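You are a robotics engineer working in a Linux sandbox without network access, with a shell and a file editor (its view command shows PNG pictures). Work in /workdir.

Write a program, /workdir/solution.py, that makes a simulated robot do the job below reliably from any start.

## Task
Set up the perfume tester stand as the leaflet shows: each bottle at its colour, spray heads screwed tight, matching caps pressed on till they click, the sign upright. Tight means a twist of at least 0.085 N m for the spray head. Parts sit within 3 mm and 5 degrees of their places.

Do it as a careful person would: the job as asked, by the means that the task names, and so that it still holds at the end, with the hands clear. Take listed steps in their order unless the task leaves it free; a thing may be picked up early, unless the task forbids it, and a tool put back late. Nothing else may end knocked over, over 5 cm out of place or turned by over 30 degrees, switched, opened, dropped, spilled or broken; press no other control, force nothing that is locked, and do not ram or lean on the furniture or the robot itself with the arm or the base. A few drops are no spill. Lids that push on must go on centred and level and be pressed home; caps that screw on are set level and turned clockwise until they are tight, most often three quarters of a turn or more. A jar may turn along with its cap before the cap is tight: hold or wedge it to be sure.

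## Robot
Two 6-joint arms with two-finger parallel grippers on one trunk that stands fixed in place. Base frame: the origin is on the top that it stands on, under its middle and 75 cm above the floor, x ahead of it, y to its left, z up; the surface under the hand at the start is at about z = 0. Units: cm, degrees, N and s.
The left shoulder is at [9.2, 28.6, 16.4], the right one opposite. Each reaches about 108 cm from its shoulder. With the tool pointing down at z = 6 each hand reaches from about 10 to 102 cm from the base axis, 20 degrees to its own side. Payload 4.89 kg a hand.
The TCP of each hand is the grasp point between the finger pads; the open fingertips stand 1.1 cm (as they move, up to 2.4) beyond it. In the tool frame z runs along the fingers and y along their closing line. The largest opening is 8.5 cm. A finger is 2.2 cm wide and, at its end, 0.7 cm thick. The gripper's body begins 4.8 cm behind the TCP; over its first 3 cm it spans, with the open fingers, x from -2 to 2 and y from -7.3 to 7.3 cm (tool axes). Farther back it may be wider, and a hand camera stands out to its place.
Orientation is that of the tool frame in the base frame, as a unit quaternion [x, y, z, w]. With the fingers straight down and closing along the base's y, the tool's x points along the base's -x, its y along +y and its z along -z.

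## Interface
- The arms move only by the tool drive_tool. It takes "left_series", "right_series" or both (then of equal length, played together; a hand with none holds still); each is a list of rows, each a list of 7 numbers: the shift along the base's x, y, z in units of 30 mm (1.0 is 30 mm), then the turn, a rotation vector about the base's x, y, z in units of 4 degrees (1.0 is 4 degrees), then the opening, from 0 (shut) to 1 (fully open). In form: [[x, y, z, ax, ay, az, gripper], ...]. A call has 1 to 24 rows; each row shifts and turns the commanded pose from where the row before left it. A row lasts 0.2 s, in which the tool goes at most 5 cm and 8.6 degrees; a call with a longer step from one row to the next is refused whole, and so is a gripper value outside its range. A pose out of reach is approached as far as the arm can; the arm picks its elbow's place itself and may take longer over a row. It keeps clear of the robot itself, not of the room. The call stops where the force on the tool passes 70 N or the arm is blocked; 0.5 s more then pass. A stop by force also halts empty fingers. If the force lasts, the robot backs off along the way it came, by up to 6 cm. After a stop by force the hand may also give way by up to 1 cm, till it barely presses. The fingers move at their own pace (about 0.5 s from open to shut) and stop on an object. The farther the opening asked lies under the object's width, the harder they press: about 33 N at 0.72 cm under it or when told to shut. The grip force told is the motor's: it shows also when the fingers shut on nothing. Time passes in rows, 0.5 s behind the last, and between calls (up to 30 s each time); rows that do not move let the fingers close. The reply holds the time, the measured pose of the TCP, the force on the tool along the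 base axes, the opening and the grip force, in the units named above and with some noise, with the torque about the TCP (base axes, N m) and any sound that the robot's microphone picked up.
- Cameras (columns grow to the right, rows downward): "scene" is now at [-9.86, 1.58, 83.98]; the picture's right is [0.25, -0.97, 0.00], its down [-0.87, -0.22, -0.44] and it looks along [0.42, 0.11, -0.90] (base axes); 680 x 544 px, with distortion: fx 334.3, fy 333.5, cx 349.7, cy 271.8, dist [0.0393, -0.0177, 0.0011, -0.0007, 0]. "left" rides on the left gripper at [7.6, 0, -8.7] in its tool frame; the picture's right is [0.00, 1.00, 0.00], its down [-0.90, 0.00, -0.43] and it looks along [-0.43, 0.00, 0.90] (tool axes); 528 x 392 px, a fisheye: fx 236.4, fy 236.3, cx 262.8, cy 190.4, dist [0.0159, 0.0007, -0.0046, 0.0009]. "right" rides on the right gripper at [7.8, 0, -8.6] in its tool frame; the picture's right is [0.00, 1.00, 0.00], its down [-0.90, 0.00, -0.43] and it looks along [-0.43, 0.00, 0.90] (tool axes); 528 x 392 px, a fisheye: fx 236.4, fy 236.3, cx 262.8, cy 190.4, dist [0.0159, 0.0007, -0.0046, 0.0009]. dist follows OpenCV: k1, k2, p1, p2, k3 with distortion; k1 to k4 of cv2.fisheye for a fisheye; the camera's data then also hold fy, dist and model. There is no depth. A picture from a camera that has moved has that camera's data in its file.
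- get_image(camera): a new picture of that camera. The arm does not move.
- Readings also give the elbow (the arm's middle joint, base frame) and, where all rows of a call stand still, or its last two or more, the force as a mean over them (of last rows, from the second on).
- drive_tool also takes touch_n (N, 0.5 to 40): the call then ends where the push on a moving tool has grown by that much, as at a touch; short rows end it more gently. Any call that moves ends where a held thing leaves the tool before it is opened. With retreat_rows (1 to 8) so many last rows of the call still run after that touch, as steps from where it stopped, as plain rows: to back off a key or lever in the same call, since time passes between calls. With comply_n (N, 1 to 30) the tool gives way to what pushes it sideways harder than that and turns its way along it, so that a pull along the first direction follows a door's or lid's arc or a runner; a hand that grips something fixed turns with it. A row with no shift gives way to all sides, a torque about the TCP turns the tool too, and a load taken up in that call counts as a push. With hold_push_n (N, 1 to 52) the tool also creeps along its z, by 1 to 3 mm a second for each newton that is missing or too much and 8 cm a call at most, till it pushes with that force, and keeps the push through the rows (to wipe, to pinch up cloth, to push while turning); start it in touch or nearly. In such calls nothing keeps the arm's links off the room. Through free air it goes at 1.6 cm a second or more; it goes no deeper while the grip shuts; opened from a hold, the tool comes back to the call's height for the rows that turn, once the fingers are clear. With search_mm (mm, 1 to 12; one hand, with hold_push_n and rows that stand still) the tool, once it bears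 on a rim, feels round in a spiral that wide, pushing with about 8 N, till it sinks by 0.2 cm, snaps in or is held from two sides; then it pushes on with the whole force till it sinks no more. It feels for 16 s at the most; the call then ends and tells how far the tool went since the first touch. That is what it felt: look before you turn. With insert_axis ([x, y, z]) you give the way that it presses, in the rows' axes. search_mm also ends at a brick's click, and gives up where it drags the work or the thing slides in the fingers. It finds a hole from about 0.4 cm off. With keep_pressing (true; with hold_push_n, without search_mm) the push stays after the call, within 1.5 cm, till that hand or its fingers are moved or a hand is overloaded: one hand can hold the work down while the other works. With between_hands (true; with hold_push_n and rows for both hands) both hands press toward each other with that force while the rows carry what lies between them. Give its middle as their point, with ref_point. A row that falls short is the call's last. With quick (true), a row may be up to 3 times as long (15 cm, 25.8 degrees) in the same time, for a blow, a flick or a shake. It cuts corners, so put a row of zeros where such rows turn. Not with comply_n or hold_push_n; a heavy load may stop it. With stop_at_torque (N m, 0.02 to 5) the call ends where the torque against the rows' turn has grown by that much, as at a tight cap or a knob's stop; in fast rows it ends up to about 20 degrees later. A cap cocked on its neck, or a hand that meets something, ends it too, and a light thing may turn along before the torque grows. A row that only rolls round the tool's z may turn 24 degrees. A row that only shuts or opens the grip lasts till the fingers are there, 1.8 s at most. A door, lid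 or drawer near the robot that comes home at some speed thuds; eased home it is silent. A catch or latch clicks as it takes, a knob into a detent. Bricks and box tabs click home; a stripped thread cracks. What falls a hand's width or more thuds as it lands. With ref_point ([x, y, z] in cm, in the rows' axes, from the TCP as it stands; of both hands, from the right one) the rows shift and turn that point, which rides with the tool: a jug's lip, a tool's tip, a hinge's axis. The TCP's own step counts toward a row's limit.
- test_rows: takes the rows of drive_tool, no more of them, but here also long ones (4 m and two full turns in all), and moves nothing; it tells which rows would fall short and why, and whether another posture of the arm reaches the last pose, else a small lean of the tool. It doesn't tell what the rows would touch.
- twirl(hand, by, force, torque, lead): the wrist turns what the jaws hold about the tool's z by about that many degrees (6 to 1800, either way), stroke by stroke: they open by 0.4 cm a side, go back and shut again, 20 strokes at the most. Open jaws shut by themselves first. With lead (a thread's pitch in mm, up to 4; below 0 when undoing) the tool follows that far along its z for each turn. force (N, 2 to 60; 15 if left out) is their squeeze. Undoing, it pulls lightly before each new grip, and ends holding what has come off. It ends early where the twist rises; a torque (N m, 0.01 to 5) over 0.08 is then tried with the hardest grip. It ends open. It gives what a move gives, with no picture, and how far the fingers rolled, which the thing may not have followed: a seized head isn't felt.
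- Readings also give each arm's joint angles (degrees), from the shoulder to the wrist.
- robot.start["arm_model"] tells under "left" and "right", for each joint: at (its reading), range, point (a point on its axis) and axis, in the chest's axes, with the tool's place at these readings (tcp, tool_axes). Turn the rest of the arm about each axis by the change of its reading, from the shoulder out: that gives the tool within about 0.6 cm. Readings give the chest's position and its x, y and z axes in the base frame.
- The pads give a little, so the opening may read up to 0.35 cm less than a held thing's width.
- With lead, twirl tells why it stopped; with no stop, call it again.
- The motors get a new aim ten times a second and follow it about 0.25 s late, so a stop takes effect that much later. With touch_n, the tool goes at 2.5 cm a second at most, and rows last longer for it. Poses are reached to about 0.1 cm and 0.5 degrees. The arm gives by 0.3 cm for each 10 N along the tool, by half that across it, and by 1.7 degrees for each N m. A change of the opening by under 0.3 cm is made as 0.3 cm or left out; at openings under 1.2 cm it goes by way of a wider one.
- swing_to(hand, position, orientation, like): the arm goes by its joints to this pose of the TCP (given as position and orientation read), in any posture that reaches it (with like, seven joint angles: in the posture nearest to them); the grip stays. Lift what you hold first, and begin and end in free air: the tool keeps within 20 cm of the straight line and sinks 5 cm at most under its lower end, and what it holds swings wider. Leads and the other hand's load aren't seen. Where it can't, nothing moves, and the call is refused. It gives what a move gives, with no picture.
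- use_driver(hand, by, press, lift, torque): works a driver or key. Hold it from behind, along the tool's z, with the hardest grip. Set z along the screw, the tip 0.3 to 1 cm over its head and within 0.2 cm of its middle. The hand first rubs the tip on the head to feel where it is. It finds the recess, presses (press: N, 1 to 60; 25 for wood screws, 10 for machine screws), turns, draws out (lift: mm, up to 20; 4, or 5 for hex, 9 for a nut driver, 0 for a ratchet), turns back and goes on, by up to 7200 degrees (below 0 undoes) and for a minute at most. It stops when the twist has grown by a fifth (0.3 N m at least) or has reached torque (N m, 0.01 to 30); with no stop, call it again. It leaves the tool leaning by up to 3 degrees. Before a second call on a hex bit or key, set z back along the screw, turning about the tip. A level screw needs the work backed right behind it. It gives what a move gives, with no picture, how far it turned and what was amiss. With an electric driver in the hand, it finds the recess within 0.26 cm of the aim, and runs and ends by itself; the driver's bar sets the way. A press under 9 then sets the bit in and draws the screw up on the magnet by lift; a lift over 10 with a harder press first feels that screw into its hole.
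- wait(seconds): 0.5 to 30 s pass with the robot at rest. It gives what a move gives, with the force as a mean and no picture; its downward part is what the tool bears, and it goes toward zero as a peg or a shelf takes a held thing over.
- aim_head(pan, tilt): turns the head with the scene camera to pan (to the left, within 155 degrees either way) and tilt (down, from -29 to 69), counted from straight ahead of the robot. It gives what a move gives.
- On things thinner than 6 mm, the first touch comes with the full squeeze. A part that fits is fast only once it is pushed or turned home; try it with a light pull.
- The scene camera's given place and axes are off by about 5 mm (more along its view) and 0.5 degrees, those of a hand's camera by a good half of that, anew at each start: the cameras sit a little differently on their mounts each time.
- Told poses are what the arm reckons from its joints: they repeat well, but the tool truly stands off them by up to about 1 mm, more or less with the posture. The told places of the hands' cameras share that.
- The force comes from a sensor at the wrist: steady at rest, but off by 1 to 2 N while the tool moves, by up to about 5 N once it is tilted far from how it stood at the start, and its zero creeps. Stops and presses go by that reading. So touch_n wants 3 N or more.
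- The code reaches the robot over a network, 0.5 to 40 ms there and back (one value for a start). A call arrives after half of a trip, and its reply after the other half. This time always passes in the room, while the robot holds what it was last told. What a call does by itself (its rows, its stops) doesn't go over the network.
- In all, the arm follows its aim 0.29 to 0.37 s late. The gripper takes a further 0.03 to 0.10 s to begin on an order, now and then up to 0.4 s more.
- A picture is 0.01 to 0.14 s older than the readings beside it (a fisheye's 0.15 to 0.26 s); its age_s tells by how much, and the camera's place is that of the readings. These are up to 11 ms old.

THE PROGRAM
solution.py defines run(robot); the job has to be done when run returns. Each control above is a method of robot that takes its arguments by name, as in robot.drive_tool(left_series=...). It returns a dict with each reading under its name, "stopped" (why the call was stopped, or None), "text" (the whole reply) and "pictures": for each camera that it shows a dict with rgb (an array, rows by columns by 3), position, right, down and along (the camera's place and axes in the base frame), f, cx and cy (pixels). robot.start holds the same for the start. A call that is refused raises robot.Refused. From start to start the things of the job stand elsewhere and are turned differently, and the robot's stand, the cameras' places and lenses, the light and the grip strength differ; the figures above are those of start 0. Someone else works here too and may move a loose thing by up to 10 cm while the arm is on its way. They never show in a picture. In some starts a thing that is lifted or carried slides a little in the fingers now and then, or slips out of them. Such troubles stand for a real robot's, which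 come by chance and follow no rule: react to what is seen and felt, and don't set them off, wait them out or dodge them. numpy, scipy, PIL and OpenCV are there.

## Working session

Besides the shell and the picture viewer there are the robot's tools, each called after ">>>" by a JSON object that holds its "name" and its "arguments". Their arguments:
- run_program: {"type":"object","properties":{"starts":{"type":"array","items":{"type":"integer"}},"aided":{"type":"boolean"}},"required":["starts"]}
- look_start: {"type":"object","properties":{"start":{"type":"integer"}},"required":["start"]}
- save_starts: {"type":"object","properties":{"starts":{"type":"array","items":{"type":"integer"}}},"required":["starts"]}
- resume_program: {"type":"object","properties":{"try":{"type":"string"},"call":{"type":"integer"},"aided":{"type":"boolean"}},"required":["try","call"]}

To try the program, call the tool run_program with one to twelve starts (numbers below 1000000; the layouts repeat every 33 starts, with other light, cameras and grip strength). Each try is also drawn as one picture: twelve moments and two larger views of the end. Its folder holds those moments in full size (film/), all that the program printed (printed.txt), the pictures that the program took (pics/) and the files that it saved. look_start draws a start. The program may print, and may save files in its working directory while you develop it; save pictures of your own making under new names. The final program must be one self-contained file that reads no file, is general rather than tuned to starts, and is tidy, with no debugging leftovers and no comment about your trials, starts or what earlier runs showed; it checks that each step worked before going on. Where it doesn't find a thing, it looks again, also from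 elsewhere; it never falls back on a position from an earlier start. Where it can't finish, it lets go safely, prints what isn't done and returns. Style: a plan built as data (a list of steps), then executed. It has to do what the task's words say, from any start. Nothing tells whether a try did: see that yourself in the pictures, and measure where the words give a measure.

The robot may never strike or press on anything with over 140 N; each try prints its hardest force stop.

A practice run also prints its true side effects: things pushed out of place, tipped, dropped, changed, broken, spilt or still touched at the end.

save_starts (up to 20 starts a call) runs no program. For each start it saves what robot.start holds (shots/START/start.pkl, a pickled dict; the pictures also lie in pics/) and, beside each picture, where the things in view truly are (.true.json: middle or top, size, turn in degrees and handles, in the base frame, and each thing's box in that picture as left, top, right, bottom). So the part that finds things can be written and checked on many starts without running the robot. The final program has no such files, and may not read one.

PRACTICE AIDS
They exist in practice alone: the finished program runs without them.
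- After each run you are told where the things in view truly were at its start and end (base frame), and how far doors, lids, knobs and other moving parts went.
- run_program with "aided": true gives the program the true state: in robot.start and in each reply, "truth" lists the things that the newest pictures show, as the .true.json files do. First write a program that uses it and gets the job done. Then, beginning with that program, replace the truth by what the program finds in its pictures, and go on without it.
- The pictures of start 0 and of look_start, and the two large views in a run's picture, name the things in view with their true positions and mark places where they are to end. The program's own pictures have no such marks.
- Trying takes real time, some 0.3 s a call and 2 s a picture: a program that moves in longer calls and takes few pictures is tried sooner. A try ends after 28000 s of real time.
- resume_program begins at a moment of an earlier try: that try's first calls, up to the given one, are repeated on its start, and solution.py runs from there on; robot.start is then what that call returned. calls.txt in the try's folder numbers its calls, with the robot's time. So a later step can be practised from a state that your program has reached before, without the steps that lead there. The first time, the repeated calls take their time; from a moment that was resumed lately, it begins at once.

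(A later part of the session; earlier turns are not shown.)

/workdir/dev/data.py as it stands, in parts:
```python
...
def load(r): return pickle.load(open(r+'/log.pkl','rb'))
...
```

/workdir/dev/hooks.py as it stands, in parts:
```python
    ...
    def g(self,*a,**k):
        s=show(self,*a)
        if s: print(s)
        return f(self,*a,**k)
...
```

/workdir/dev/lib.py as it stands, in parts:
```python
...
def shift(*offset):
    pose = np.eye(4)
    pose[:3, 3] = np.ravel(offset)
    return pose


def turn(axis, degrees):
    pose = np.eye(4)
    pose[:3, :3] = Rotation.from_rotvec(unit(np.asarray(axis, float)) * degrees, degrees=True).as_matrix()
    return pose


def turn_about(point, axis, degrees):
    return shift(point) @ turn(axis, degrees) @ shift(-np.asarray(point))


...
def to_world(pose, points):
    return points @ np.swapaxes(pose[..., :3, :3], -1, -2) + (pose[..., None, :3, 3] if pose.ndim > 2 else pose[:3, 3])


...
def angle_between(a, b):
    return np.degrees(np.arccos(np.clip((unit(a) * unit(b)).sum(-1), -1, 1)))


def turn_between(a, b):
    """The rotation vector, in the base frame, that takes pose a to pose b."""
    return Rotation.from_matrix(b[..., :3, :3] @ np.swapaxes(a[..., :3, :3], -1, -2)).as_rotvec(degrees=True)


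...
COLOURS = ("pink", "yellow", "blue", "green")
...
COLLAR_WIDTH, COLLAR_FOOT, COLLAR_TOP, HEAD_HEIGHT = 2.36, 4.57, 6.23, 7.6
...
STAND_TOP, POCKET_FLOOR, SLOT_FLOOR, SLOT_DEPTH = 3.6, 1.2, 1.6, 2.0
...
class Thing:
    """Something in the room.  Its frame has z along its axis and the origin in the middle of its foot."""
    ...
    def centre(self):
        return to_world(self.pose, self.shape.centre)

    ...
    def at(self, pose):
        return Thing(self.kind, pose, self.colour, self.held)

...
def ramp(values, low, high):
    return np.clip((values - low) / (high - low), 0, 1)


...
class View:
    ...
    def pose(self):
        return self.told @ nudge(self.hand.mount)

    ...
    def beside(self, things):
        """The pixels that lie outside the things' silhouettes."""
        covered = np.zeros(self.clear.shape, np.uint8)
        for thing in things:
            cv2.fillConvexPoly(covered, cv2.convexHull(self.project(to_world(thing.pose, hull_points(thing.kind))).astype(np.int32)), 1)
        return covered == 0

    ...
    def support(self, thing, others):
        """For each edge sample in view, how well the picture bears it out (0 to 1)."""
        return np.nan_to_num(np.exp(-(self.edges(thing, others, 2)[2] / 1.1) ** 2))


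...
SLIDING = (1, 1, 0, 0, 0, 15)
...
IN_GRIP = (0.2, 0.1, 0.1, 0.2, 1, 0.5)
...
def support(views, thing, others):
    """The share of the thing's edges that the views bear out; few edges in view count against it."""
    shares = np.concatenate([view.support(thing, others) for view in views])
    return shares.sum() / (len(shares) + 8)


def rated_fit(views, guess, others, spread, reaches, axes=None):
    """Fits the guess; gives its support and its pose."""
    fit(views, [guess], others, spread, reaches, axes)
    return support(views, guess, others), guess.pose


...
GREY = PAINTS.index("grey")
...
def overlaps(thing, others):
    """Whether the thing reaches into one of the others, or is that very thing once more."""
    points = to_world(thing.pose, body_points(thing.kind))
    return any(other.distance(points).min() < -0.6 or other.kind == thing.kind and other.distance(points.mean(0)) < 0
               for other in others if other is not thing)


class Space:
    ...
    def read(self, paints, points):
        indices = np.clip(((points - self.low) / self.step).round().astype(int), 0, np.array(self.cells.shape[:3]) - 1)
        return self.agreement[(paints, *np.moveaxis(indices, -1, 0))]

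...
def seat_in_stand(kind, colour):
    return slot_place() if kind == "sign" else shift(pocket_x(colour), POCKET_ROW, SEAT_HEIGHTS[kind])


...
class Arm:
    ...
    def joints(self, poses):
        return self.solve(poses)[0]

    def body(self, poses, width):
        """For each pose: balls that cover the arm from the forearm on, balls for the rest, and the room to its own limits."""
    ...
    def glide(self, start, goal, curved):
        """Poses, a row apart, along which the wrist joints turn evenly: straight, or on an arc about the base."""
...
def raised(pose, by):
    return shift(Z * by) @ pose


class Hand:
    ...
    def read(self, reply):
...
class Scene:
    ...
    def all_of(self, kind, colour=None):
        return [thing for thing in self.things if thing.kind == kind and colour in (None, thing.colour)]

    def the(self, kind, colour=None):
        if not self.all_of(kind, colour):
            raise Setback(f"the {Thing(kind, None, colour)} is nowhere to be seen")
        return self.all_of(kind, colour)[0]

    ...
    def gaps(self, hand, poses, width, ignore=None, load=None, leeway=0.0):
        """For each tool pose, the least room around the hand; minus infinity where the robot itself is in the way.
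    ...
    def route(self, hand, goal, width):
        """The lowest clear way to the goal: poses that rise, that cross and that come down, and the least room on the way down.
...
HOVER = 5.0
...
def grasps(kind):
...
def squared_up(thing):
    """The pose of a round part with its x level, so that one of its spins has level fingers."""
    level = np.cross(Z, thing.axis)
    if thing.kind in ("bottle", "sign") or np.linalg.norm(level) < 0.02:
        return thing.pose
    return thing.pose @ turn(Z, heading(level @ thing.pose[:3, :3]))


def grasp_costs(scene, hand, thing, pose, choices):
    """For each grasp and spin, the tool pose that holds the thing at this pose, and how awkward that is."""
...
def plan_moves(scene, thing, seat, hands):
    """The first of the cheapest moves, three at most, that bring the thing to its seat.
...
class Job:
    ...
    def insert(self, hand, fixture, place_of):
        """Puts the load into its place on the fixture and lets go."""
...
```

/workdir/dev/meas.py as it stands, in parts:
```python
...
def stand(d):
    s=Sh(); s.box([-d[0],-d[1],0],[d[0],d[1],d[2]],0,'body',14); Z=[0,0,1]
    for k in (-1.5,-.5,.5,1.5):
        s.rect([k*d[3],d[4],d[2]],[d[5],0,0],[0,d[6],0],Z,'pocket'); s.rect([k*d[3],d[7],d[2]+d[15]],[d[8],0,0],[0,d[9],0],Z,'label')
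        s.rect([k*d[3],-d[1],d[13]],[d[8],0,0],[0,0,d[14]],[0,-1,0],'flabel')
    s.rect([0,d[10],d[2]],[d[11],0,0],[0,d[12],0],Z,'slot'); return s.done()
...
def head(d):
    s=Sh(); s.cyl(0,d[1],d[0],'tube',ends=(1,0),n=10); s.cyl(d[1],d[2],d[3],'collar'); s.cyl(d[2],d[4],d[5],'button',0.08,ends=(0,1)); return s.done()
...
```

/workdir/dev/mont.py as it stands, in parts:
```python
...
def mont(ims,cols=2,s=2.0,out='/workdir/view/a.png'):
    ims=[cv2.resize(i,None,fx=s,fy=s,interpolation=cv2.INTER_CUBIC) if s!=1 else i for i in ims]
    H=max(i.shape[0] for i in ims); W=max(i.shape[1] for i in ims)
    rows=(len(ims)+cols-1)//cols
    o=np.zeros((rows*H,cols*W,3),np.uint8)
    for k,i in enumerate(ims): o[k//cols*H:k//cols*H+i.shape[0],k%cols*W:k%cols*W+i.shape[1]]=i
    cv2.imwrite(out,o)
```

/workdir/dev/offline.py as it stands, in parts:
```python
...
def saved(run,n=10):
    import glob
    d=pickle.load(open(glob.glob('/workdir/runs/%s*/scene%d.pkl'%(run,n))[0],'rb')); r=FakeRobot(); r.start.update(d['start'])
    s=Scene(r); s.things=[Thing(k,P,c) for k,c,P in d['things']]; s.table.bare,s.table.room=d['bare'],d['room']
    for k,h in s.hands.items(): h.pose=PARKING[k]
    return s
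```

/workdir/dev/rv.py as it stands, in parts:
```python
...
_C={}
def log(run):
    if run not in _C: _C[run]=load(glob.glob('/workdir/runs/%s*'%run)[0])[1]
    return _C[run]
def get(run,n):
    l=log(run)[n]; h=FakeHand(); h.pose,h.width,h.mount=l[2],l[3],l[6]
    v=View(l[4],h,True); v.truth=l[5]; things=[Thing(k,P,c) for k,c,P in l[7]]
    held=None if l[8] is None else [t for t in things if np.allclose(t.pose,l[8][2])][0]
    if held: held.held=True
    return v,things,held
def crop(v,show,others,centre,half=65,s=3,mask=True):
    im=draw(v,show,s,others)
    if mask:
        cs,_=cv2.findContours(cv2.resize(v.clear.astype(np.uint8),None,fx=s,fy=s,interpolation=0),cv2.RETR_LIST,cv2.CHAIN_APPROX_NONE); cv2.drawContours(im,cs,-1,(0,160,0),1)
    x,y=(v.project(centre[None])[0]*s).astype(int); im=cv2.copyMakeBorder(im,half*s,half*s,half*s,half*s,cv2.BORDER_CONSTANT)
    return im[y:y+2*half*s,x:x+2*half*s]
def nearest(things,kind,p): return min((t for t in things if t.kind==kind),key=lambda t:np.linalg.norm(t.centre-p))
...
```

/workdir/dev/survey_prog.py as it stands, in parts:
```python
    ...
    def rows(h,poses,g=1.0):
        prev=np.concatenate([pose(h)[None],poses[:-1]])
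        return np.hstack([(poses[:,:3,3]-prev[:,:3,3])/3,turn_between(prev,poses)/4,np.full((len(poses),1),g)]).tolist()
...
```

```bash
cd /workdir; sed -n '/## seat the blue spray/,$p' runs/029_start187/trace.txt | sed -e "s/row [0-9]* (left): touch.*//" | cut -c1-190 | head -24; cat dev/offline.py; cat dev/rv.py
```

```text
## seat the blue spray head t431/w563
   v32 spray head d [0.02 0.06 0.  ] 0.1 s0.68 err [-0.02 -0.02 -0.01]
  take left spray head(38.78,10.18,1.99|90) lean 1/90 w1.7 o3.1 g[-1.   3.1  5.3]
   v33 grip spray head d [-0.07 -0.03 -0.01] [ 0. -0. -0.] s0.67 err [ 0.01 -0.11  0.03]
   . 467.8 {'touch_n': 4} z4.30 F [0.1, 0.0, 1.6] 
  let go spray head(16.96,-11.04,1.22|90)
   v34 spray head d [-0.04  0.05  0.  ] 0.2 s0.73 err [-0.04 -0.05 -0.02]
seat the blue spray head: there is no clear way to the spray head
## surveyed t513/w659 v 42 missing [] sign 1 seated 6
## seat the blue spray head t513/w659
   v42 spray head d [-0.03 -0.01  0.  ] 0.1 s0.73 err [-0.06 -0.05 -0.  ]
seat the blue spray head: there is no clear way to the spray head
## surveyed t549/w707 v 50 missing [] sign 1 seated 6
## seat the blue spray head t549/w707
   v50 spray head d [-0.05 -0.03  0.  ] 0.1 s0.71 err [-0.07 -0.07 -0.02]
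seat the blue spray head: there is no clear way to the spray head
## surveyed t585/w749 v 58 missing [] sign 1 seated 6
## seat the blue spray head t585/w749
   v58 spray head d [-0.04 -0.01  0.  ] 0.0 s0.71 err [-0.07 -0.07 -0.02]
seat the blue spray head: there is no clear way to the spray head
## surveyed t621/w791 v 66 missing [] sign 1 seated 6
## seat the blue spray head t621/w791
   v66 spray head d [-0.04 -0.01  0.  ] 0.1 s0.73 err [-0.07 -0.05 -0.01]
seat the blue spray head: there is no clear way to the spray head
import sys,time,pickle; sys.path.insert(0,'/workdir/dev')
from data import *; from lib import *; import layouts, lib
np.set_printoptions(linewidth=200,suppress=True,precision=2)
class FakeRobot:
    def __init__(s): s.start=pickle.load(open('/workdir/shots/0/start.pkl','rb'))
def base_scene():
    s=Scene(FakeRobot())
    for k,h in s.hands.items(): h.pose=PARKING[k]
    return s
def table_from(i):
    import os
    f='/workdir/dev/table%d.pkl'%i
    if not os.path.exists(f):
        from t_parts import setup
        T,V,known=setup(RUNS[i]); t=TableMap(); t.add(V[:-3],known); pickle.dump((t.bare,t.room),open(f,'wb'))
    t=TableMap(); t.bare,t.room=pickle.load(open(f,'rb')); return t
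def layout(i,flip=0):
    s=base_scene(); s.table=table_from(5)
    for t in layouts.things(i):
        k,c=kind_of(t['name'])
        if k in (None,'leaflet'): continue
        P=true_pose(t); th=Thing(k,P,c)
        if k=='sign': th.pose=holder_place(Thing('board',shift(30.5,24,0)),0,-4)
        if k in('head','cap','bottle') and t['tilt']>45 and flip: th=about_centre(th,turn(Z,180))
        if not any(o.kind==k and np.linalg.norm(o.centre-th.centre)<0.5 for o in s.things): s.things.append(th)
    if not s.all_of('board'): s.things.append(Thing('board',shift(30.5,24,0)))
    return s
if __name__=='__main__':
    import cv2; from mont import *
    ims=[]
    for i in (0,4,5,9):
        t=table_from(i); im=np.dstack([t.bare*120,(t.room>0)*120+t.bare*100,np.clip(-t.room*15,0,255)]).astype(np.uint8)[::-1,::-1]; ims.append(im)
    mont(ims,2,4)
def saved(run,n=10):
    import glob
    d=pickle.load(open(glob.glob('/workdir/runs/%s*/scene%d.pkl'%(run,n))[0],'rb')); r=FakeRobot(); r.start.update(d['start'])
    s=Scene(r); s.things=[Thing(k,P,c) for k,c,P in d['things']]; s.table.bare,s.table.room=d['bare'],d['room']
    for k,h in s.hands.items(): h.pose=PARKING[k]
    return s
import sys,glob; sys.path.insert(0,'/workdir/dev')
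from data import *; from mont import *; from lib import *
np.set_printoptions(linewidth=200,suppress=True,precision=2)
_C={}
def log(run):
    if run not in _C: _C[run]=load(glob.glob('/workdir/runs/%s*'%run)[0])[1]
    return _C[run]
def get(run,n):
    l=log(run)[n]; h=FakeHand(); h.pose,h.width,h.mount=l[2],l[3],l[6]
    v=View(l[4],h,True); v.truth=l[5]; things=[Thing(k,P,c) for k,c,P in l[7]]
    held=None if l[8] is None else [t for t in things if np.allclose(t.pose,l[8][2])][0]
    if held: held.held=True
    return v,things,held
def crop(v,show,others,centre,half=65,s=3,mask=True):
    im=draw(v,show,s,others)
    if mask:
        cs,_=cv2.findContours(cv2.resize(v.clear.astype(np.uint8),None,fx=s,fy=s,interpolation=0),cv2.RETR_LIST,cv2.CHAIN_APPROX_NONE); cv2.drawContours(im,cs,-1,(0,160,0),1)
    x,y=(v.project(centre[None])[0]*s).astype(int); im=cv2.copyMakeBorder(im,half*s,half*s,half*s,half*s,cv2.BORDER_CONSTANT)
    return im[y:y+2*half*s,x:x+2*half*s]
def nearest(things,kind,p): return min((t for t in things if t.kind==kind),key=lambda t:np.linalg.norm(t.centre-p))
if __name__=='__main__':
    ims=[]
    for a in sys.argv[2:]:
        n,_,k=a.partition(':'); v,T,held=get(sys.argv[1],int(n)); t=held if not k else nearest(T,k,to_world(v.hand.pose,Z*8))
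        ims.append(crop(v,[t],T,to_world(t.pose,Z*5) if t.kind=='head' else t.centre))
    mont(ims,3,1)
```

```bash
cd /workdir/dev; export OMP_NUM_THREADS=1; python rv.py 029_start177 27:head 28 29 30 31:head 53; python - <<'EOF'
from rv import *
for n in (26,27,28,29,30,31,53):
    l=log('029_start177')[n]
    print(n,[(np.round(t['centre'],2).tolist(),{k:v for k,v in t.items() if k in('tilt','turn','yaw')}) for t in l[5] if 'head' in t['name']], 'tool',l[2][:3,3],l[2][:3,2],l[2][:3,1],'w',l[3])
print(log('029_start177')[28][5][-1])
EOF
```

```text
26 [([37.1, 40.3, 1.2], {'yaw': 94.0, 'tilt': 89}), ([24.6, -8.8, 6.6], {'yaw': -131.0, 'tilt': 0}), ([20.6, -3.8, 6.6], {'yaw': -127.0, 'tilt': 0}), ([15.9, -22.2, 3.1], {'yaw': 180.0, 'tilt': 90})] tool [ 15.65 -20.54   6.22] [-0.   -0.01 -1.  ] [-0.   -1.    0.01] w 1.67
27 [([37.1, 40.3, 1.2], {'yaw': 94.0, 'tilt': 89}), ([24.6, -8.8, 6.6], {'yaw': -131.0, 'tilt': 0}), ([20.6, -3.8, 6.6], {'yaw': -127.0, 'tilt': 0}), ([15.9, -22.1, 1.2], {'yaw': 180.0, 'tilt': 89})] tool [ 14.81 -22.6    7.81] [ 0.17  0.3  -0.94] [ 0.87 -0.5  -0.  ] w 8.51
28 [([37.1, 40.3, 1.2], {'yaw': 94.0, 'tilt': 89}), ([24.6, -8.8, 6.6], {'yaw': -131.0, 'tilt': 0}), ([20.6, -3.8, 6.6], {'yaw': -127.0, 'tilt': 0}), ([28.8, -13.6, 14.2], {'yaw': -30.0, 'tilt': 8})] tool [ 29.77 -12.32  16.68] [-0.52 -0.7  -0.5 ] [-0.8  0.6 -0. ] w 2.39
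29 [([37.1, 40.3, 1.2], {'yaw': 94.0, 'tilt': 89}), ([24.6, -8.8, 6.6], {'yaw': -131.0, 'tilt': 0}), ([20.6, -3.8, 6.6], {'yaw': -127.0, 'tilt': 0}), ([29.2, -12.9, 14.6], {'yaw': -22.0, 'tilt': 32})] tool [ 29.78 -12.18  16.68] [-0.52 -0.69 -0.5 ] [-0.8  0.6  0. ] w 2.36
30 [([37.1, 40.3, 1.2], {'yaw': 94.0, 'tilt': 89}), ([24.6, -8.8, 6.6], {'yaw': -131.0, 'tilt': 0}), ([20.6, -3.8, 6.6], {'yaw': -127.0, 'tilt': 0}), ([29.2, -13.0, 14.6], {'yaw': -22.0, 'tilt': 33})] tool [ 29.82 -12.32  16.71] [-0.52 -0.7  -0.5 ] [-0.8   0.59  0.01] w 2.36
31 [([37.1, 40.3, 1.2], {'yaw': 94.0, 'tilt': 89}), ([24.6, -8.8, 6.6], {'yaw': -131.0, 'tilt': 0}), ([20.6, -3.8, 6.6], {'yaw': -127.0, 'tilt': 0}), ([29.4, -12.8, 8.6], {'yaw': -21.0, 'tilt': 31})] tool [ 28.74 -13.8   15.85] [ 0. -0. -1.] [-0.93  0.36 -0.  ] w 3.56
53 [([28.6, -13.8, 14.2], {'yaw': -79.0, 'tilt': 1}), ([24.6, -8.8, 6.6], {'yaw': -131.0, 'tilt': 0}), ([20.6, -3.8, 6.6], {'yaw': -127.0, 'tilt': 0}), ([33.0, -15.7, 4.8], {'yaw': -50.0, 'tilt': 89})] tool [ 29.9  -12.55  16.75] [-0.6  -0.63 -0.5 ] [-0.72  0.69  0.  ] w 2.45
{'name': 'tester stand leaflet', 'centre': [54.7, 15.5, 13.3], 'size': [42.0, 19.3, 26.5], 'yaw': -91.0, 'tilt': 0, 'foot_top_z': [0.0, 26.5]}
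```

View /workdir/view/a.png

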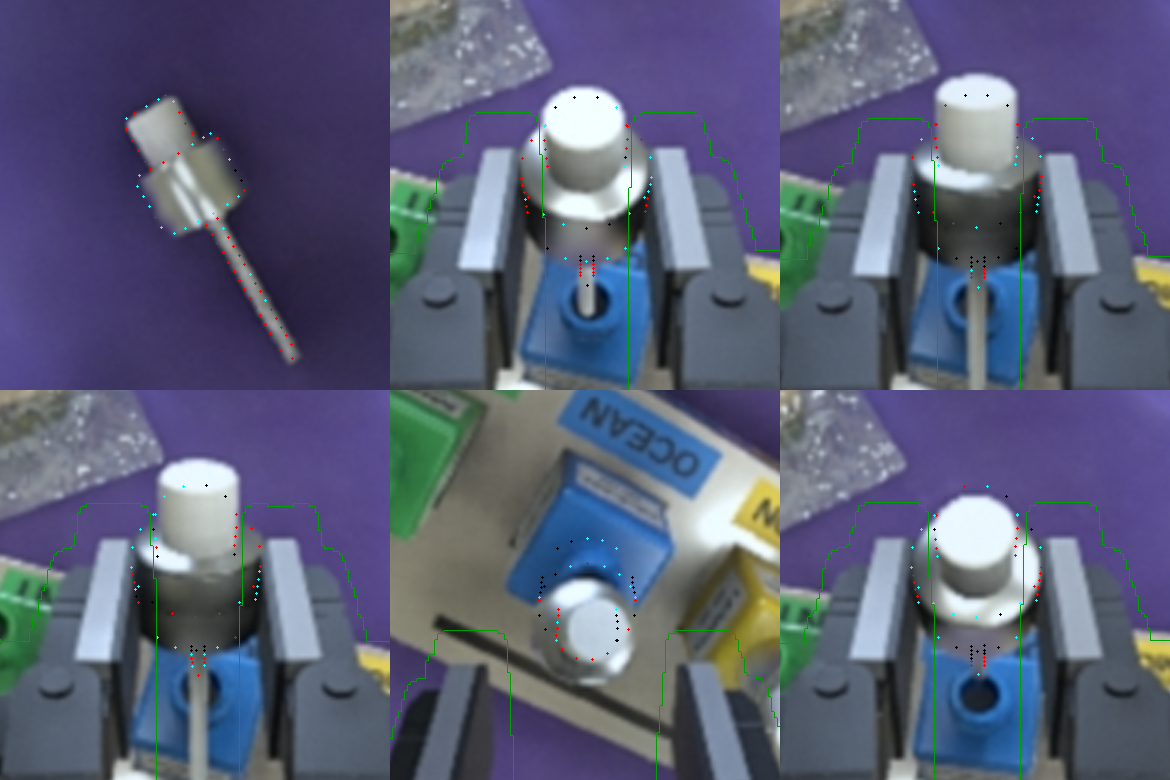

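```bash
cd /workdir/dev; export OMP_NUM_THREADS=1; cat t_grip2.py; cat data.py | head -60; python - <<'EOF'
from offline import *
s=saved('029_start187',42); h=s.hands['left']
th=[t for t in s.all_of('head') if t.centre[0]<20][0]; print(th.centre,th.axis)
seat=s.the('stand').pose@seat_in_stand('head','blue')
for k,(t,l) in enumerate([]): pass
m=plan_moves(s,th,seat,[h]); print(m.cost,m.last)
tools,costs=grasp_costs(s,h,th,squared_up(th),grasps('head')); costs+=m.onward[:,None]
for k in np.argsort(costs,axis=None)[:6]:
    i=np.unravel_index(k,costs.shape)
    if costs[i]==np.inf: break
    tool=tools[i]; g=shift(Z*HOVER)@tool
    print(i,costs[i].round(2),grasps('head')[i[0]].lean,tool[:3,2],h.arm.joints(g[None])[0],[s.gaps(h,raised(g,b)[None],3.5)[0].round(1) for b in range(0,45,3)], s.route(h,g,3.5) is not None)
EOF
```

```text
from rv import *
import re,rv,pickle,os
rows=[]
PRI=[((0.08,0.05,0.15,0.2,1,0.5),0.03,(0,.3,.6,.9,1.2)),((0.16,0.05,0.15,0.2,1,0.5),0.03,(0,.3,.6,.9,1.2)),((0.16,0.05,0.1,0.2,1,0.5),0.06,(0,.4,.8,1.2)),((0.16,0.1,0.1,0.2,1,0.5),0.06,(0,.4,.8,1.2)),((0.25,0.1,0.1,0.2,1,0.5),0.06,(0,.4,.8,1.2)),((0.16,0.1,0.05,0.2,0.5,0.5),0.06,(0,.4,.8,1.2))]
for f in sorted(glob.glob('/workdir/runs/%s*/trace.txt'%sys.argv[1])):
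    L=open(f).read(); run=f.split('/')[-2]
    S=np.array([[float(x) for x in m.split()] for m in re.findall(r'v\d+ stand d .* err \[(.*)\]',L)])
    if not len(S): continue
    for n,e in re.findall(r'take .*\n   v(\d+) grip (?!sign).*\n   v\d+ stand d .* err \[(.*)\]',L):
        v,T,held=get(run,int(n)); P=v.hand.pose; others=[t for t in T if t is not held]; e=np.array([float(x) for x in e.split()])
        C=[np.array(t['centre']) for t in v.truth if kind_of(t['name'])[0]==held.kind]
        if not C: continue
        c=min(C,key=lambda c:np.linalg.norm(c-held.centre))+np.median(S,0)
        r=[held.centre-c]
        for spread,pen,sags in PRI:
            o=[rated_fit([v],held.at(raised(held.pose,-sag)),others,spread,(5,3,2),P) for sag in sags]
            k=np.argmax([x[0]-pen*(sag>0) for x,sag in zip(o,sags)]); r.append(held.at(o[k][1]).centre-c)
        y=P[:3,1]; x=np.cross(y,Z); rows.append((run,n,held.kind,180-tilt(P),np.array(r)@np.array([x,y,Z]).T))
    rv._C.clear()
pickle.dump(rows,open('grip_%s.pkl'%sys.argv[1],'wb'))
import sys,pickle,glob,re; sys.path.insert(0,'/workdir/dev')
import numpy as np
from scipy.spatial.transform import Rotation as Rot
RUNS=sorted(glob.glob('/workdir/runs/010_*')+glob.glob('/workdir/runs/011_*'))
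H={'bottle':7.6,'cap':3.8,'head':7.6,'sign':15,'stand':3.6}
def kind_of(n):
    if n=='tester stand': return 'stand',None
    if n=='scent sign': return 'sign',None
    if n=='spray head': return 'head',None
    if n=='tester parts board': return 'board',None
    if n=='tester stand leaflet': return 'leaflet',None
    if n.endswith('tester cap'): return 'cap',n.split()[0]
    if n.endswith(' tester'): return 'bottle',n.split()[0]
    return None,None
def true_pose(t):
    k,c=kind_of(t['name']); P=np.eye(4); ce=np.array(t['centre'],float)
    if k in H:
        P[:3,:3]=Rot.from_euler('ZX',[t['yaw'],t['tilt']],degrees=True).as_matrix(); P[:3,3]=ce-P[:3,2]*H[k]/2
    else:
        P[:3,:3]=Rot.from_euler('Z',t['yaw']+90,degrees=True).as_matrix(); P[:3,3]=ce*[1,1,0]
    return P
def truths(lists):
    out={}
    for L in lists:
        for t in L or []:
            k,c=kind_of(t['name'])
            if k: out[(k,c,tuple(np.round(t['centre'],0)) if k=='head' else 0)]=(k,c,true_pose(t))
    return list(out.values())
def load(r): return pickle.load(open(r+'/log.pkl','rb'))
class FakeHand:
    def __init__(s): s.mount=np.zeros(6)
def views_of(L,hand=None):
    import lib
    hand=hand or FakeHand(); out=[]
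    for l in L:
        hand.pose,hand.width=l[2],l[3]; out.append(lib.View(l[4],hand,False))
    return out
def draw(v,things,s=2,others=None,crop=None):
    import lib,cv2
    im=cv2.resize((v.rgb[:,:,::-1]*255).astype(np.uint8),None,fx=s,fy=s,interpolation=cv2.INTER_CUBIC)
    for t in things:
        loc,n,o=v.edges(t,others or things,2)
        for q,oo in zip(v.project(lib.to_world(t.pose,loc)),o):
            cv2.circle(im,tuple(int(x) for x in np.round((q+0.5)*s-0.5)),1,(0,0,0) if np.isnan(oo) else ((0,0,255) if abs(oo)<1 else (255,255,0)),-1)
    return im
[ 16.97 -10.94   1.19] [-0.71 -0.7   0.01]
2.5781276437810217 True
(np.int64(17), np.int64(12)) 2.58 45 [ 0.5   0.49 -0.71] [ 81.29  34.66  88.24  92.93 124.54 135.49] [np.float64(3.3), np.float64(6.2), np.float64(9.5), np.float64(10.4), np.float64(11.4), np.float64(12.3), np.float64(13.3), np.float64(14.2), np.float64(15.3), np.float64(-inf), np.float64(-inf), np.float64(-inf), np.float64(-inf), np.float64(-inf), np.float64(23.8)] True
(np.int64(11), np.int64(36)) 3.29 45 [ 0.5   0.49 -0.71] [ 81.29  34.66  88.24  92.93 124.54 -44.51] [np.float64(3.3), np.float64(6.2), np.float64(9.5), np.float64(10.4), np.float64(11.4), np.float64(12.3), np.float64(13.3), np.float64(14.2), np.float64(15.3), np.float64(-inf), np.float64(-inf), np.float64(-inf), np.float64(-inf), np.float64(-inf), np.float64(-inf)] True
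```

```bash
cd /workdir/dev; export OMP_NUM_THREADS=1; python - <<'EOF'
from offline import *
import rv
s=saved('029_start187',42); h=s.hands['left']
th=[t for t in s.all_of('head') if t.centre[0]<20][0]
h.pose=rv.log('029_start187')[42][2]; print(h.pose,h.arm.joints(h.pose[None]))
seat=s.the('stand').pose@seat_in_stand('head','blue')
m=plan_moves(s,th,seat,[h])
tools,costs=grasp_costs(s,h,th,squared_up(th),grasps('head')); costs+=m.onward[:,None]
print((costs<np.inf).sum())
tool=tools[17,12]; g=shift(Z*HOVER)@tool
for b in (0,6,12,18,24):
  for c in (0,1):
    a=h.arm.glide(raised(h.pose,b),raised(g,b),c); print(b,c,s.gaps(h,a,8.5).round(0))
print(h.arm.joints(a)); print(h.arm.body(a,8.5)[2])
EOF
python - <<'EOF'
import sys; sys.path.insert(0,'/workdir/dev')
from rv import *
import re,rv
out=[]
for f in sorted(glob.glob('/workdir/runs/02[2-9]*/trace.txt')):
    L=open(f).read(); run=f.split('/')[-2]
    try: log(run)
    except Exception: continue
    for lean,g,n in re.findall(r'take \w+ spray head.* lean \d+/(\d+) w\S+ o\S+ g\[(.*)\]\n   v(\d+) grip .*\n   v\d+ stand d ',L):
        l=log(run)[int(n)]; c=to_world(l[8][2],Z*3.8)
        T=[t for t in l[5] or [] if 'head' in t['name'] and np.linalg.norm(t['centre']-c)<2]
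        if T: out.append((run,int(n),int(lean),T[0]['tilt']))
    rv._C.clear()
import collections
for lean in sorted({o[2] for o in out}): print(lean,sorted(collections.Counter(o[3] for o in out if o[2]==lean).items()))
print([o for o in out if o[3]>3]); pickle.dump(out,open('head_views.pkl','wb'))
EOF
```

```text
[[ 0.   -1.   -0.   15.83]
 [-0.94  0.   -0.34 -9.74]
 [ 0.34  0.   -0.94  7.88]
 [ 0.    0.    0.    1.  ]] [[ 59.74  11.25 129.73 158.37  80.02 151.26]]
2
0 0 [  5.   6.   6.   6. -inf -inf -inf -inf -inf   5.   5.   5.]
0 1 [  5.   6.   6.   6. -inf -inf -inf -inf -inf   5.   5.   5.]
6 0 [ 10.  10.   9.   9. -inf -inf -inf -inf -inf  11.  11.   9.]
6 1 [ 10.  10.   9.   9. -inf -inf -inf -inf -inf  11.  11.   9.]
12 0 [ 13.  12.  11.  11. -inf -inf -inf -inf -inf  14.  14.  11.]
12 1 [ 13.  12.  11.  11. -inf -inf -inf -inf -inf  14.  14.  11.]
18 0 [ 15.  14.  14.  14. -inf -inf -inf -inf -inf  16.  15.  13.]
18 1 [ 15.  14.  14.  14. -inf -inf -inf -inf -inf  16.  15.  13.]
24 0 [ 17.  18.  18.  18. -inf -inf -inf -inf -inf -inf -inf  15.]
24 1 [ 17.  18.  18.  18. -inf -inf -inf -inf -inf -inf -inf  15.]
[[ 61.78  -4.93 103.46 111.99  83.79 150.19]
 [ 63.77  -2.13  99.19 106.57  87.51 149.07]
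 [ 65.72   0.78  94.97 101.28  91.21 147.92]
 [ 67.63   3.75  90.83  96.11  94.88 146.72]
 [ 69.49   6.73  86.82  91.08  98.54 145.48]
 [ 71.31   9.7   82.97  86.21 102.19 144.19]
 [ 73.09  12.61  79.34  81.5  105.85 142.86]
 [ 74.82  15.42  75.98  76.98 109.52 141.48]
 [ 76.51  18.1   72.95  72.67 113.22 140.06]
 [ 78.15  20.6   70.3   68.61 116.95 138.59]
 [ 79.74  22.88  68.09  64.82 120.72 137.06]
 [ 81.29  24.9   66.39  61.32 124.54 135.49]]
[6.35 6.19 6.02 5.86 5.7  5.54 5.37 5.21 4.92 4.64 4.08 3.43]
0 [(0, 44), (1, 18), (3, 2), (4, 4)]
45 [(0, 4), (1, 3)]
60 [(0, 17), (1, 75), (4, 1), (8, 1)]
[('022_start113', 24, 60, 4), ('022_start116', 26, 0, 4), ('024_start108', 19, 0, 4), ('024_start116', 26, 0, 4), ('025_start165', 22, 0, 4), ('029_start177', 28, 60, 8)]
```

```bash
cd /workdir/dev; export OMP_NUM_THREADS=1; cat > t_pitch.py <<'EOF'
from rv import *
import rv
out=pickle.load(open('head_views.pkl','rb'))+[('029_start177',29,60,32),('029_start177',30,60,33)]
out=out[int(sys.argv[1])::2]
PIT=(0,-8,8,-16,16,-28,28); rows=[]; last=None
for run,n,lean,tl in out:
    if run!=last: rv._C.clear(); last=run
    v,T,held=get(run,n); P=v.hand.pose; others=[t for t in T if t is not held]; piv=to_world(held.pose,Z*5.3); r=[]
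    for p in PIT:
        g=held.at(turn_about(piv,P[:3,1],p)@held.pose)
        s,pose=rated_fit([v],g,others,IN_GRIP if p==0 else (0.2,0.1,0.1,0.2,3,0.5),(5,3,2),P)
        r.append((s,turn_between(held.pose,pose)@P[:3,1],len(v.support(g,others))))
    rows.append((run,n,lean,tl,np.array(r)))
pickle.dump(rows,open('pitch%s.pkl'%sys.argv[1],'wb'))
EOF
python t_pitch.py 0 & python t_pitch.py 1; wait; python - <<'EOF'
import pickle,numpy as np
np.set_printoptions(linewidth=200,suppress=True,precision=2)
R=pickle.load(open('pitch0.pkl','rb'))+pickle.load(open('pitch1.pkl','rb'))
for lean in (0,45,60):
    d=np.array([r[4][1:,0]-r[4][0,0] for r in R if r[2]==lean and r[3]<3]); print(lean,len(d),'mean',d.mean(0),'max',d.max(0), 'base',np.percentile([r[4][0,0] for r in R if r[2]==lean and r[3]<3],[0,10,50,100]))
for r in R:
    if r[3]>=3: print(r[:4],r[4][:,0],r[4][:,1].round(0))
EOF
```

```text
0 62 mean [-0.15 -0.09 -0.26 -0.16 -0.34 -0.24] max [-0.06  0.01 -0.13 -0.08 -0.18 -0.1 ] base [0.52 0.6  0.68 0.74]
45 7 mean [ 0.07 -0.02 -0.06  0.02 -0.09  0.  ] max [0.2  0.07 0.06 0.14 0.01 0.14] base [0.36 0.38 0.43 0.49]
60 92 mean [-0.08 -0.08 -0.15 -0.24 -0.2  -0.27] max [ 0.02  0.06 -0.01 -0.01 -0.06  0.01] base [0.48 0.53 0.58 0.78]
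('022_start116', 26, 0, 4) [0.52 0.49 0.54 0.48 0.47 0.35 0.48] [  0.  -7.   6. -14.  16. -28.  28.]
('024_start116', 26, 0, 4) [0.62 0.49 0.68 0.42 0.64 0.29 0.53] [  0.  -7.   7. -15.  15. -28.  28.]
('025_start148', 30, 0, 3) [0.63 0.56 0.63 0.46 0.59 0.38 0.57] [  0.  -6.   7. -15.  16. -28.  27.]
('025_start165', 22, 0, 4) [0.58 0.31 0.47 0.32 0.51 0.3  0.36] [  0.  -7.   8. -18.  16. -28.  28.]
('029_start177', 30, 60, 33) [0.34 0.45 0.34 0.45 0.25 0.54 0.31] [  0.  -8.   7. -17.  16. -28.  28.]
('022_start113', 24, 60, 4) [0.58 0.68 0.5  0.51 0.41 0.53 0.33] [  0.  -6.   7. -15.  14. -27.  28.]
('024_start108', 19, 0, 4) [0.54 0.39 0.61 0.4  0.5  0.27 0.4 ] [  0.  -6.   7. -14.  16. -28.  27.]
('024_start148', 22, 0, 3) [0.62 0.51 0.66 0.46 0.58 0.34 0.51] [  0.  -6.   7. -15.  15. -28.  28.]
('029_start177', 28, 60, 8) [0.49 0.69 0.48 0.68 0.26 0.46 0.35] [ -0.  -8.   5. -14.  15. -28.  27.]
('029_start177', 29, 60, 32) [0.36 0.41 0.29 0.44 0.2  0.54 0.34] [ -0.  -8.   8. -16.  16. -28.  28.]
```

```bash
cd /workdir/dev; export OMP_NUM_THREADS=1; python - <<'EOF'
from rv import *
ims=[]; c=np.array([32.,-14.5,4.8])
for run,ns in (('029_start177',(58,59,67,68)),):
  for n in ns:
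    v,T,_=get(run,n); v.close=False
    ims.append(crop(v,[],T,c,half=60,s=3,mask=False))
  for n in ns:
    v,T,_=get(run,n); hsv=cv2.cvtColor(v.rgb,cv2.COLOR_RGB2HSV); v.rgb=np.dstack([v.paints[GREY]]*3).astype(np.float32)
    ims.append(crop(v,[],T,c,half=60,s=3,mask=False))
mont(ims,4,1)
EOF
```

```text
(no output)
```

View /workdir/view/a.png

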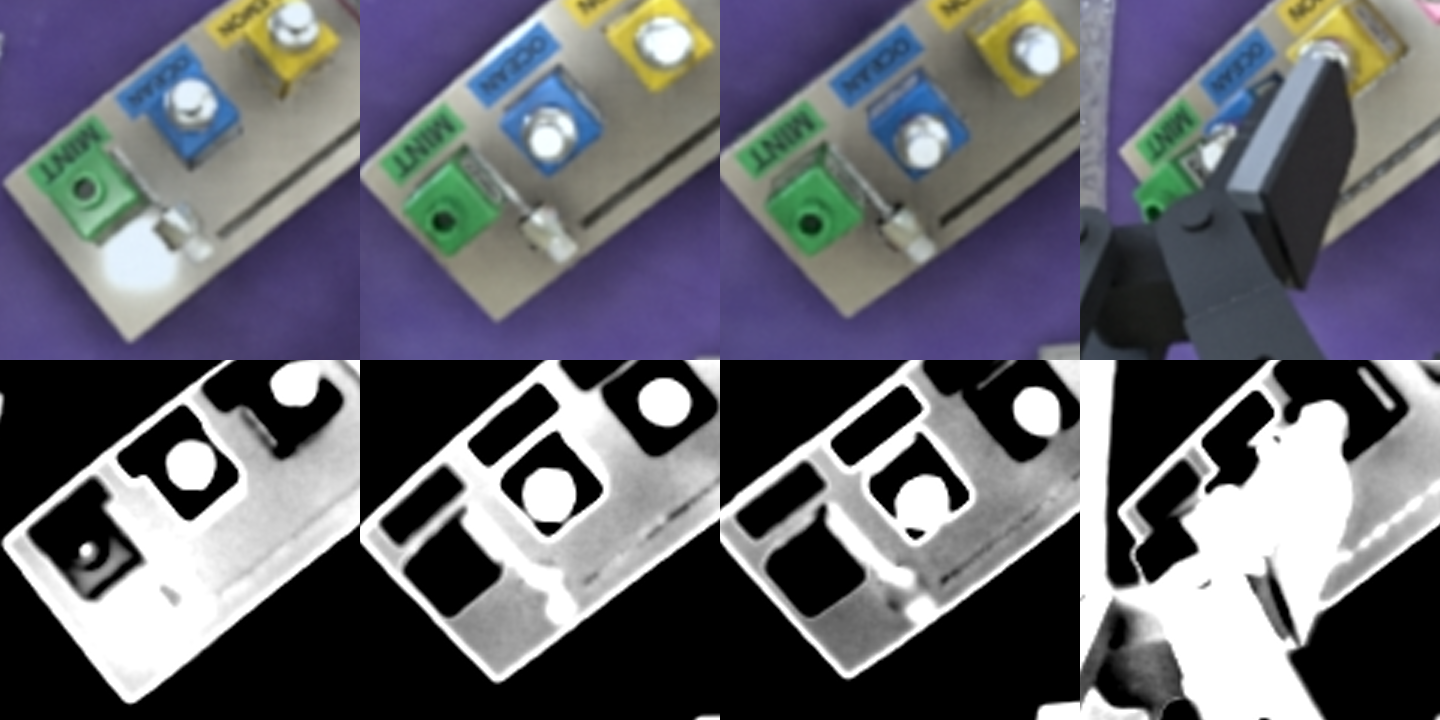

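```bash
cd /workdir/dev; export OMP_NUM_THREADS=1; cat > t_stand.py <<'EOF'
from rv import *
import copy,time
def on_stand(view,stand,known):
    view=copy.copy(view); view.paints=view.paints.copy(); view.close=True
    top=~view.beside([stand])&view.beside(t for t in known if t is not stand)&(view.paints[:len(COLOURS)].max(0)<0.5)
    blue=view.rgb[...,2]; w=top.astype(np.float32)
    plain=cv2.GaussianBlur(blue*w,(0,0),8)/(cv2.GaussianBlur(w,(0,0),8)+1e-3)
    view.paints[GREY]=view.paints[GREY].clip(0,0.5)*2*top*ramp(np.abs(blue/(plain+0.02)-1),0.08,0.22)
    return view
if __name__=='__main__':
    ims=[]; c=np.array([32.,-14.5,4.8]); run='029_start177'
    for n in (58,59,67,68):
        v,T,_=get(run,n); st=nearest(T,'stand',c); v=on_stand(v,st,T); v.rgb=np.dstack([v.paints[GREY]]*3).astype(np.float32)
        ims.append(crop(v,[],T,c,half=60,s=3,mask=False))
    mont(ims,4,1)
EOF
python t_stand.py
```

```text
(no output)
```

View /workdir/view/a.png

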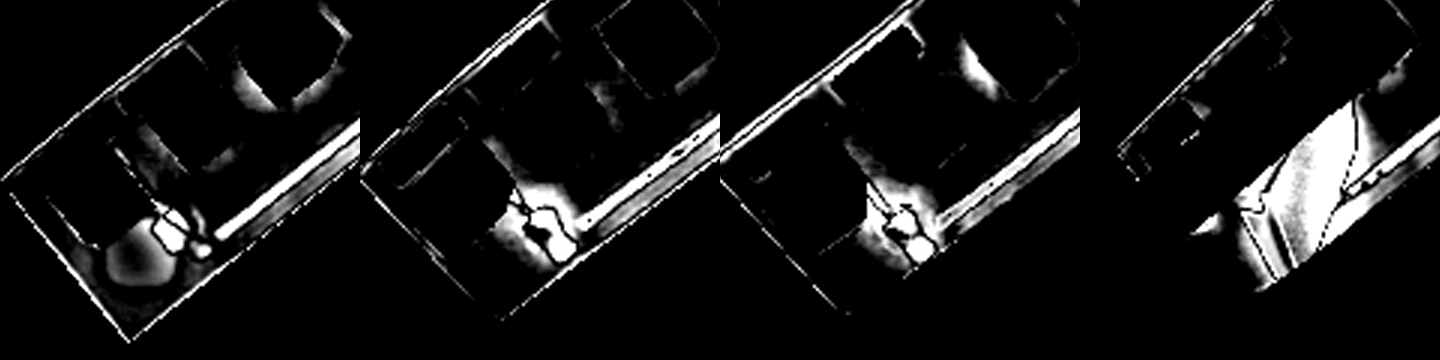

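```bash
cd /workdir/dev; export OMP_NUM_THREADS=1; cat > t_stand.py <<'EOF'
from rv import *
import copy,time
def find_on_stand(views, stand, known):
    views=sorted(views,key=lambda view: angle_between(view.pose[:3,3]-stand.centre,Z))[:3]
    for v in views: v.close=True
    guesses=[Thing("head", stand.pose@shift(x,y,STAND_TOP+COLLAR_WIDTH/2)@turn(Z,yaw)@turn(X,90)@shift(-5.4*Z)) for x,y,yaw in product(np.arange(-12.6,13,1.2),np.arange(-4.8,5,1.2),range(0,360,24))]
    guesses=[g for g in guesses if not overlaps(g,known)]
    t0=time.time(); 
    r=[rated_fit(views[:1],g,known,SLIDING,(6,3)) for g in guesses]
    r.sort(key=lambda o:-o[0]); t1=time.time()
    r2=[rated_fit(views,Thing('head',p),known,SLIDING,(4,3,2)) for _,p in r[:40]]
    r2.sort(key=lambda o:-o[0])
    print(len(guesses),'%.1f %.1f'%(t1-t0,time.time()-t1),[(round(s,2),Thing('head',p).centre.round(1).tolist()) for s,p in r2[:4]], 'others', max([s for s,p in r2 if np.linalg.norm(Thing('head',p).centre-(33.1,-15.7,4.8))>1.5]+[0]).__round__(2))
if __name__=='__main__':
    run=sys.argv[1]
    for a in sys.argv[2:]:
        a,b=map(int,a.split('-')); V=[get(run,n) for n in range(a,b)]; T=V[-1][1]; find_on_stand([v[0] for v in V],nearest(T,'stand',0),T)
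EOF
python t_stand.py 029_start177 55-62 62-71 & python t_stand.py 029_start187 35-42; grep "surveyed" ../runs/029_start171/trace.txt; wait
```

```text
1870 8.2 0.6 [(np.float64(0.54), [27.5, -11.7, 4.8]), (np.float64(0.51), [27.6, -14.5, 4.8]), (np.float64(0.51), [27.0, -19.2, 4.8]), (np.float64(0.5), [27.6, -14.6, 4.8])] others 0.54
## surveyed t62/w182 v 10 missing [] sign 1 seated 0
## surveyed t578/w768 v 36 missing [] sign 1 seated 7
## surveyed t965/w1236 v 64 missing [] sign 1 seated 13
1870 8.4 0.7 [(np.float64(0.72), [33.1, -15.7, 4.8]), (np.float64(0.69), [33.2, -15.6, 4.8]), (np.float64(0.62), [33.3, -15.8, 4.8]), (np.float64(0.6), [33.2, -15.8, 4.8])] others 0.55
1870 8.2 0.7 [(np.float64(0.75), [33.1, -15.6, 4.8]), (np.float64(0.61), [33.6, -15.2, 4.8]), (np.float64(0.61), [33.2, -15.8, 4.8]), (np.float64(0.6), [30.7, -17.6, 4.8])] others 0.6
```

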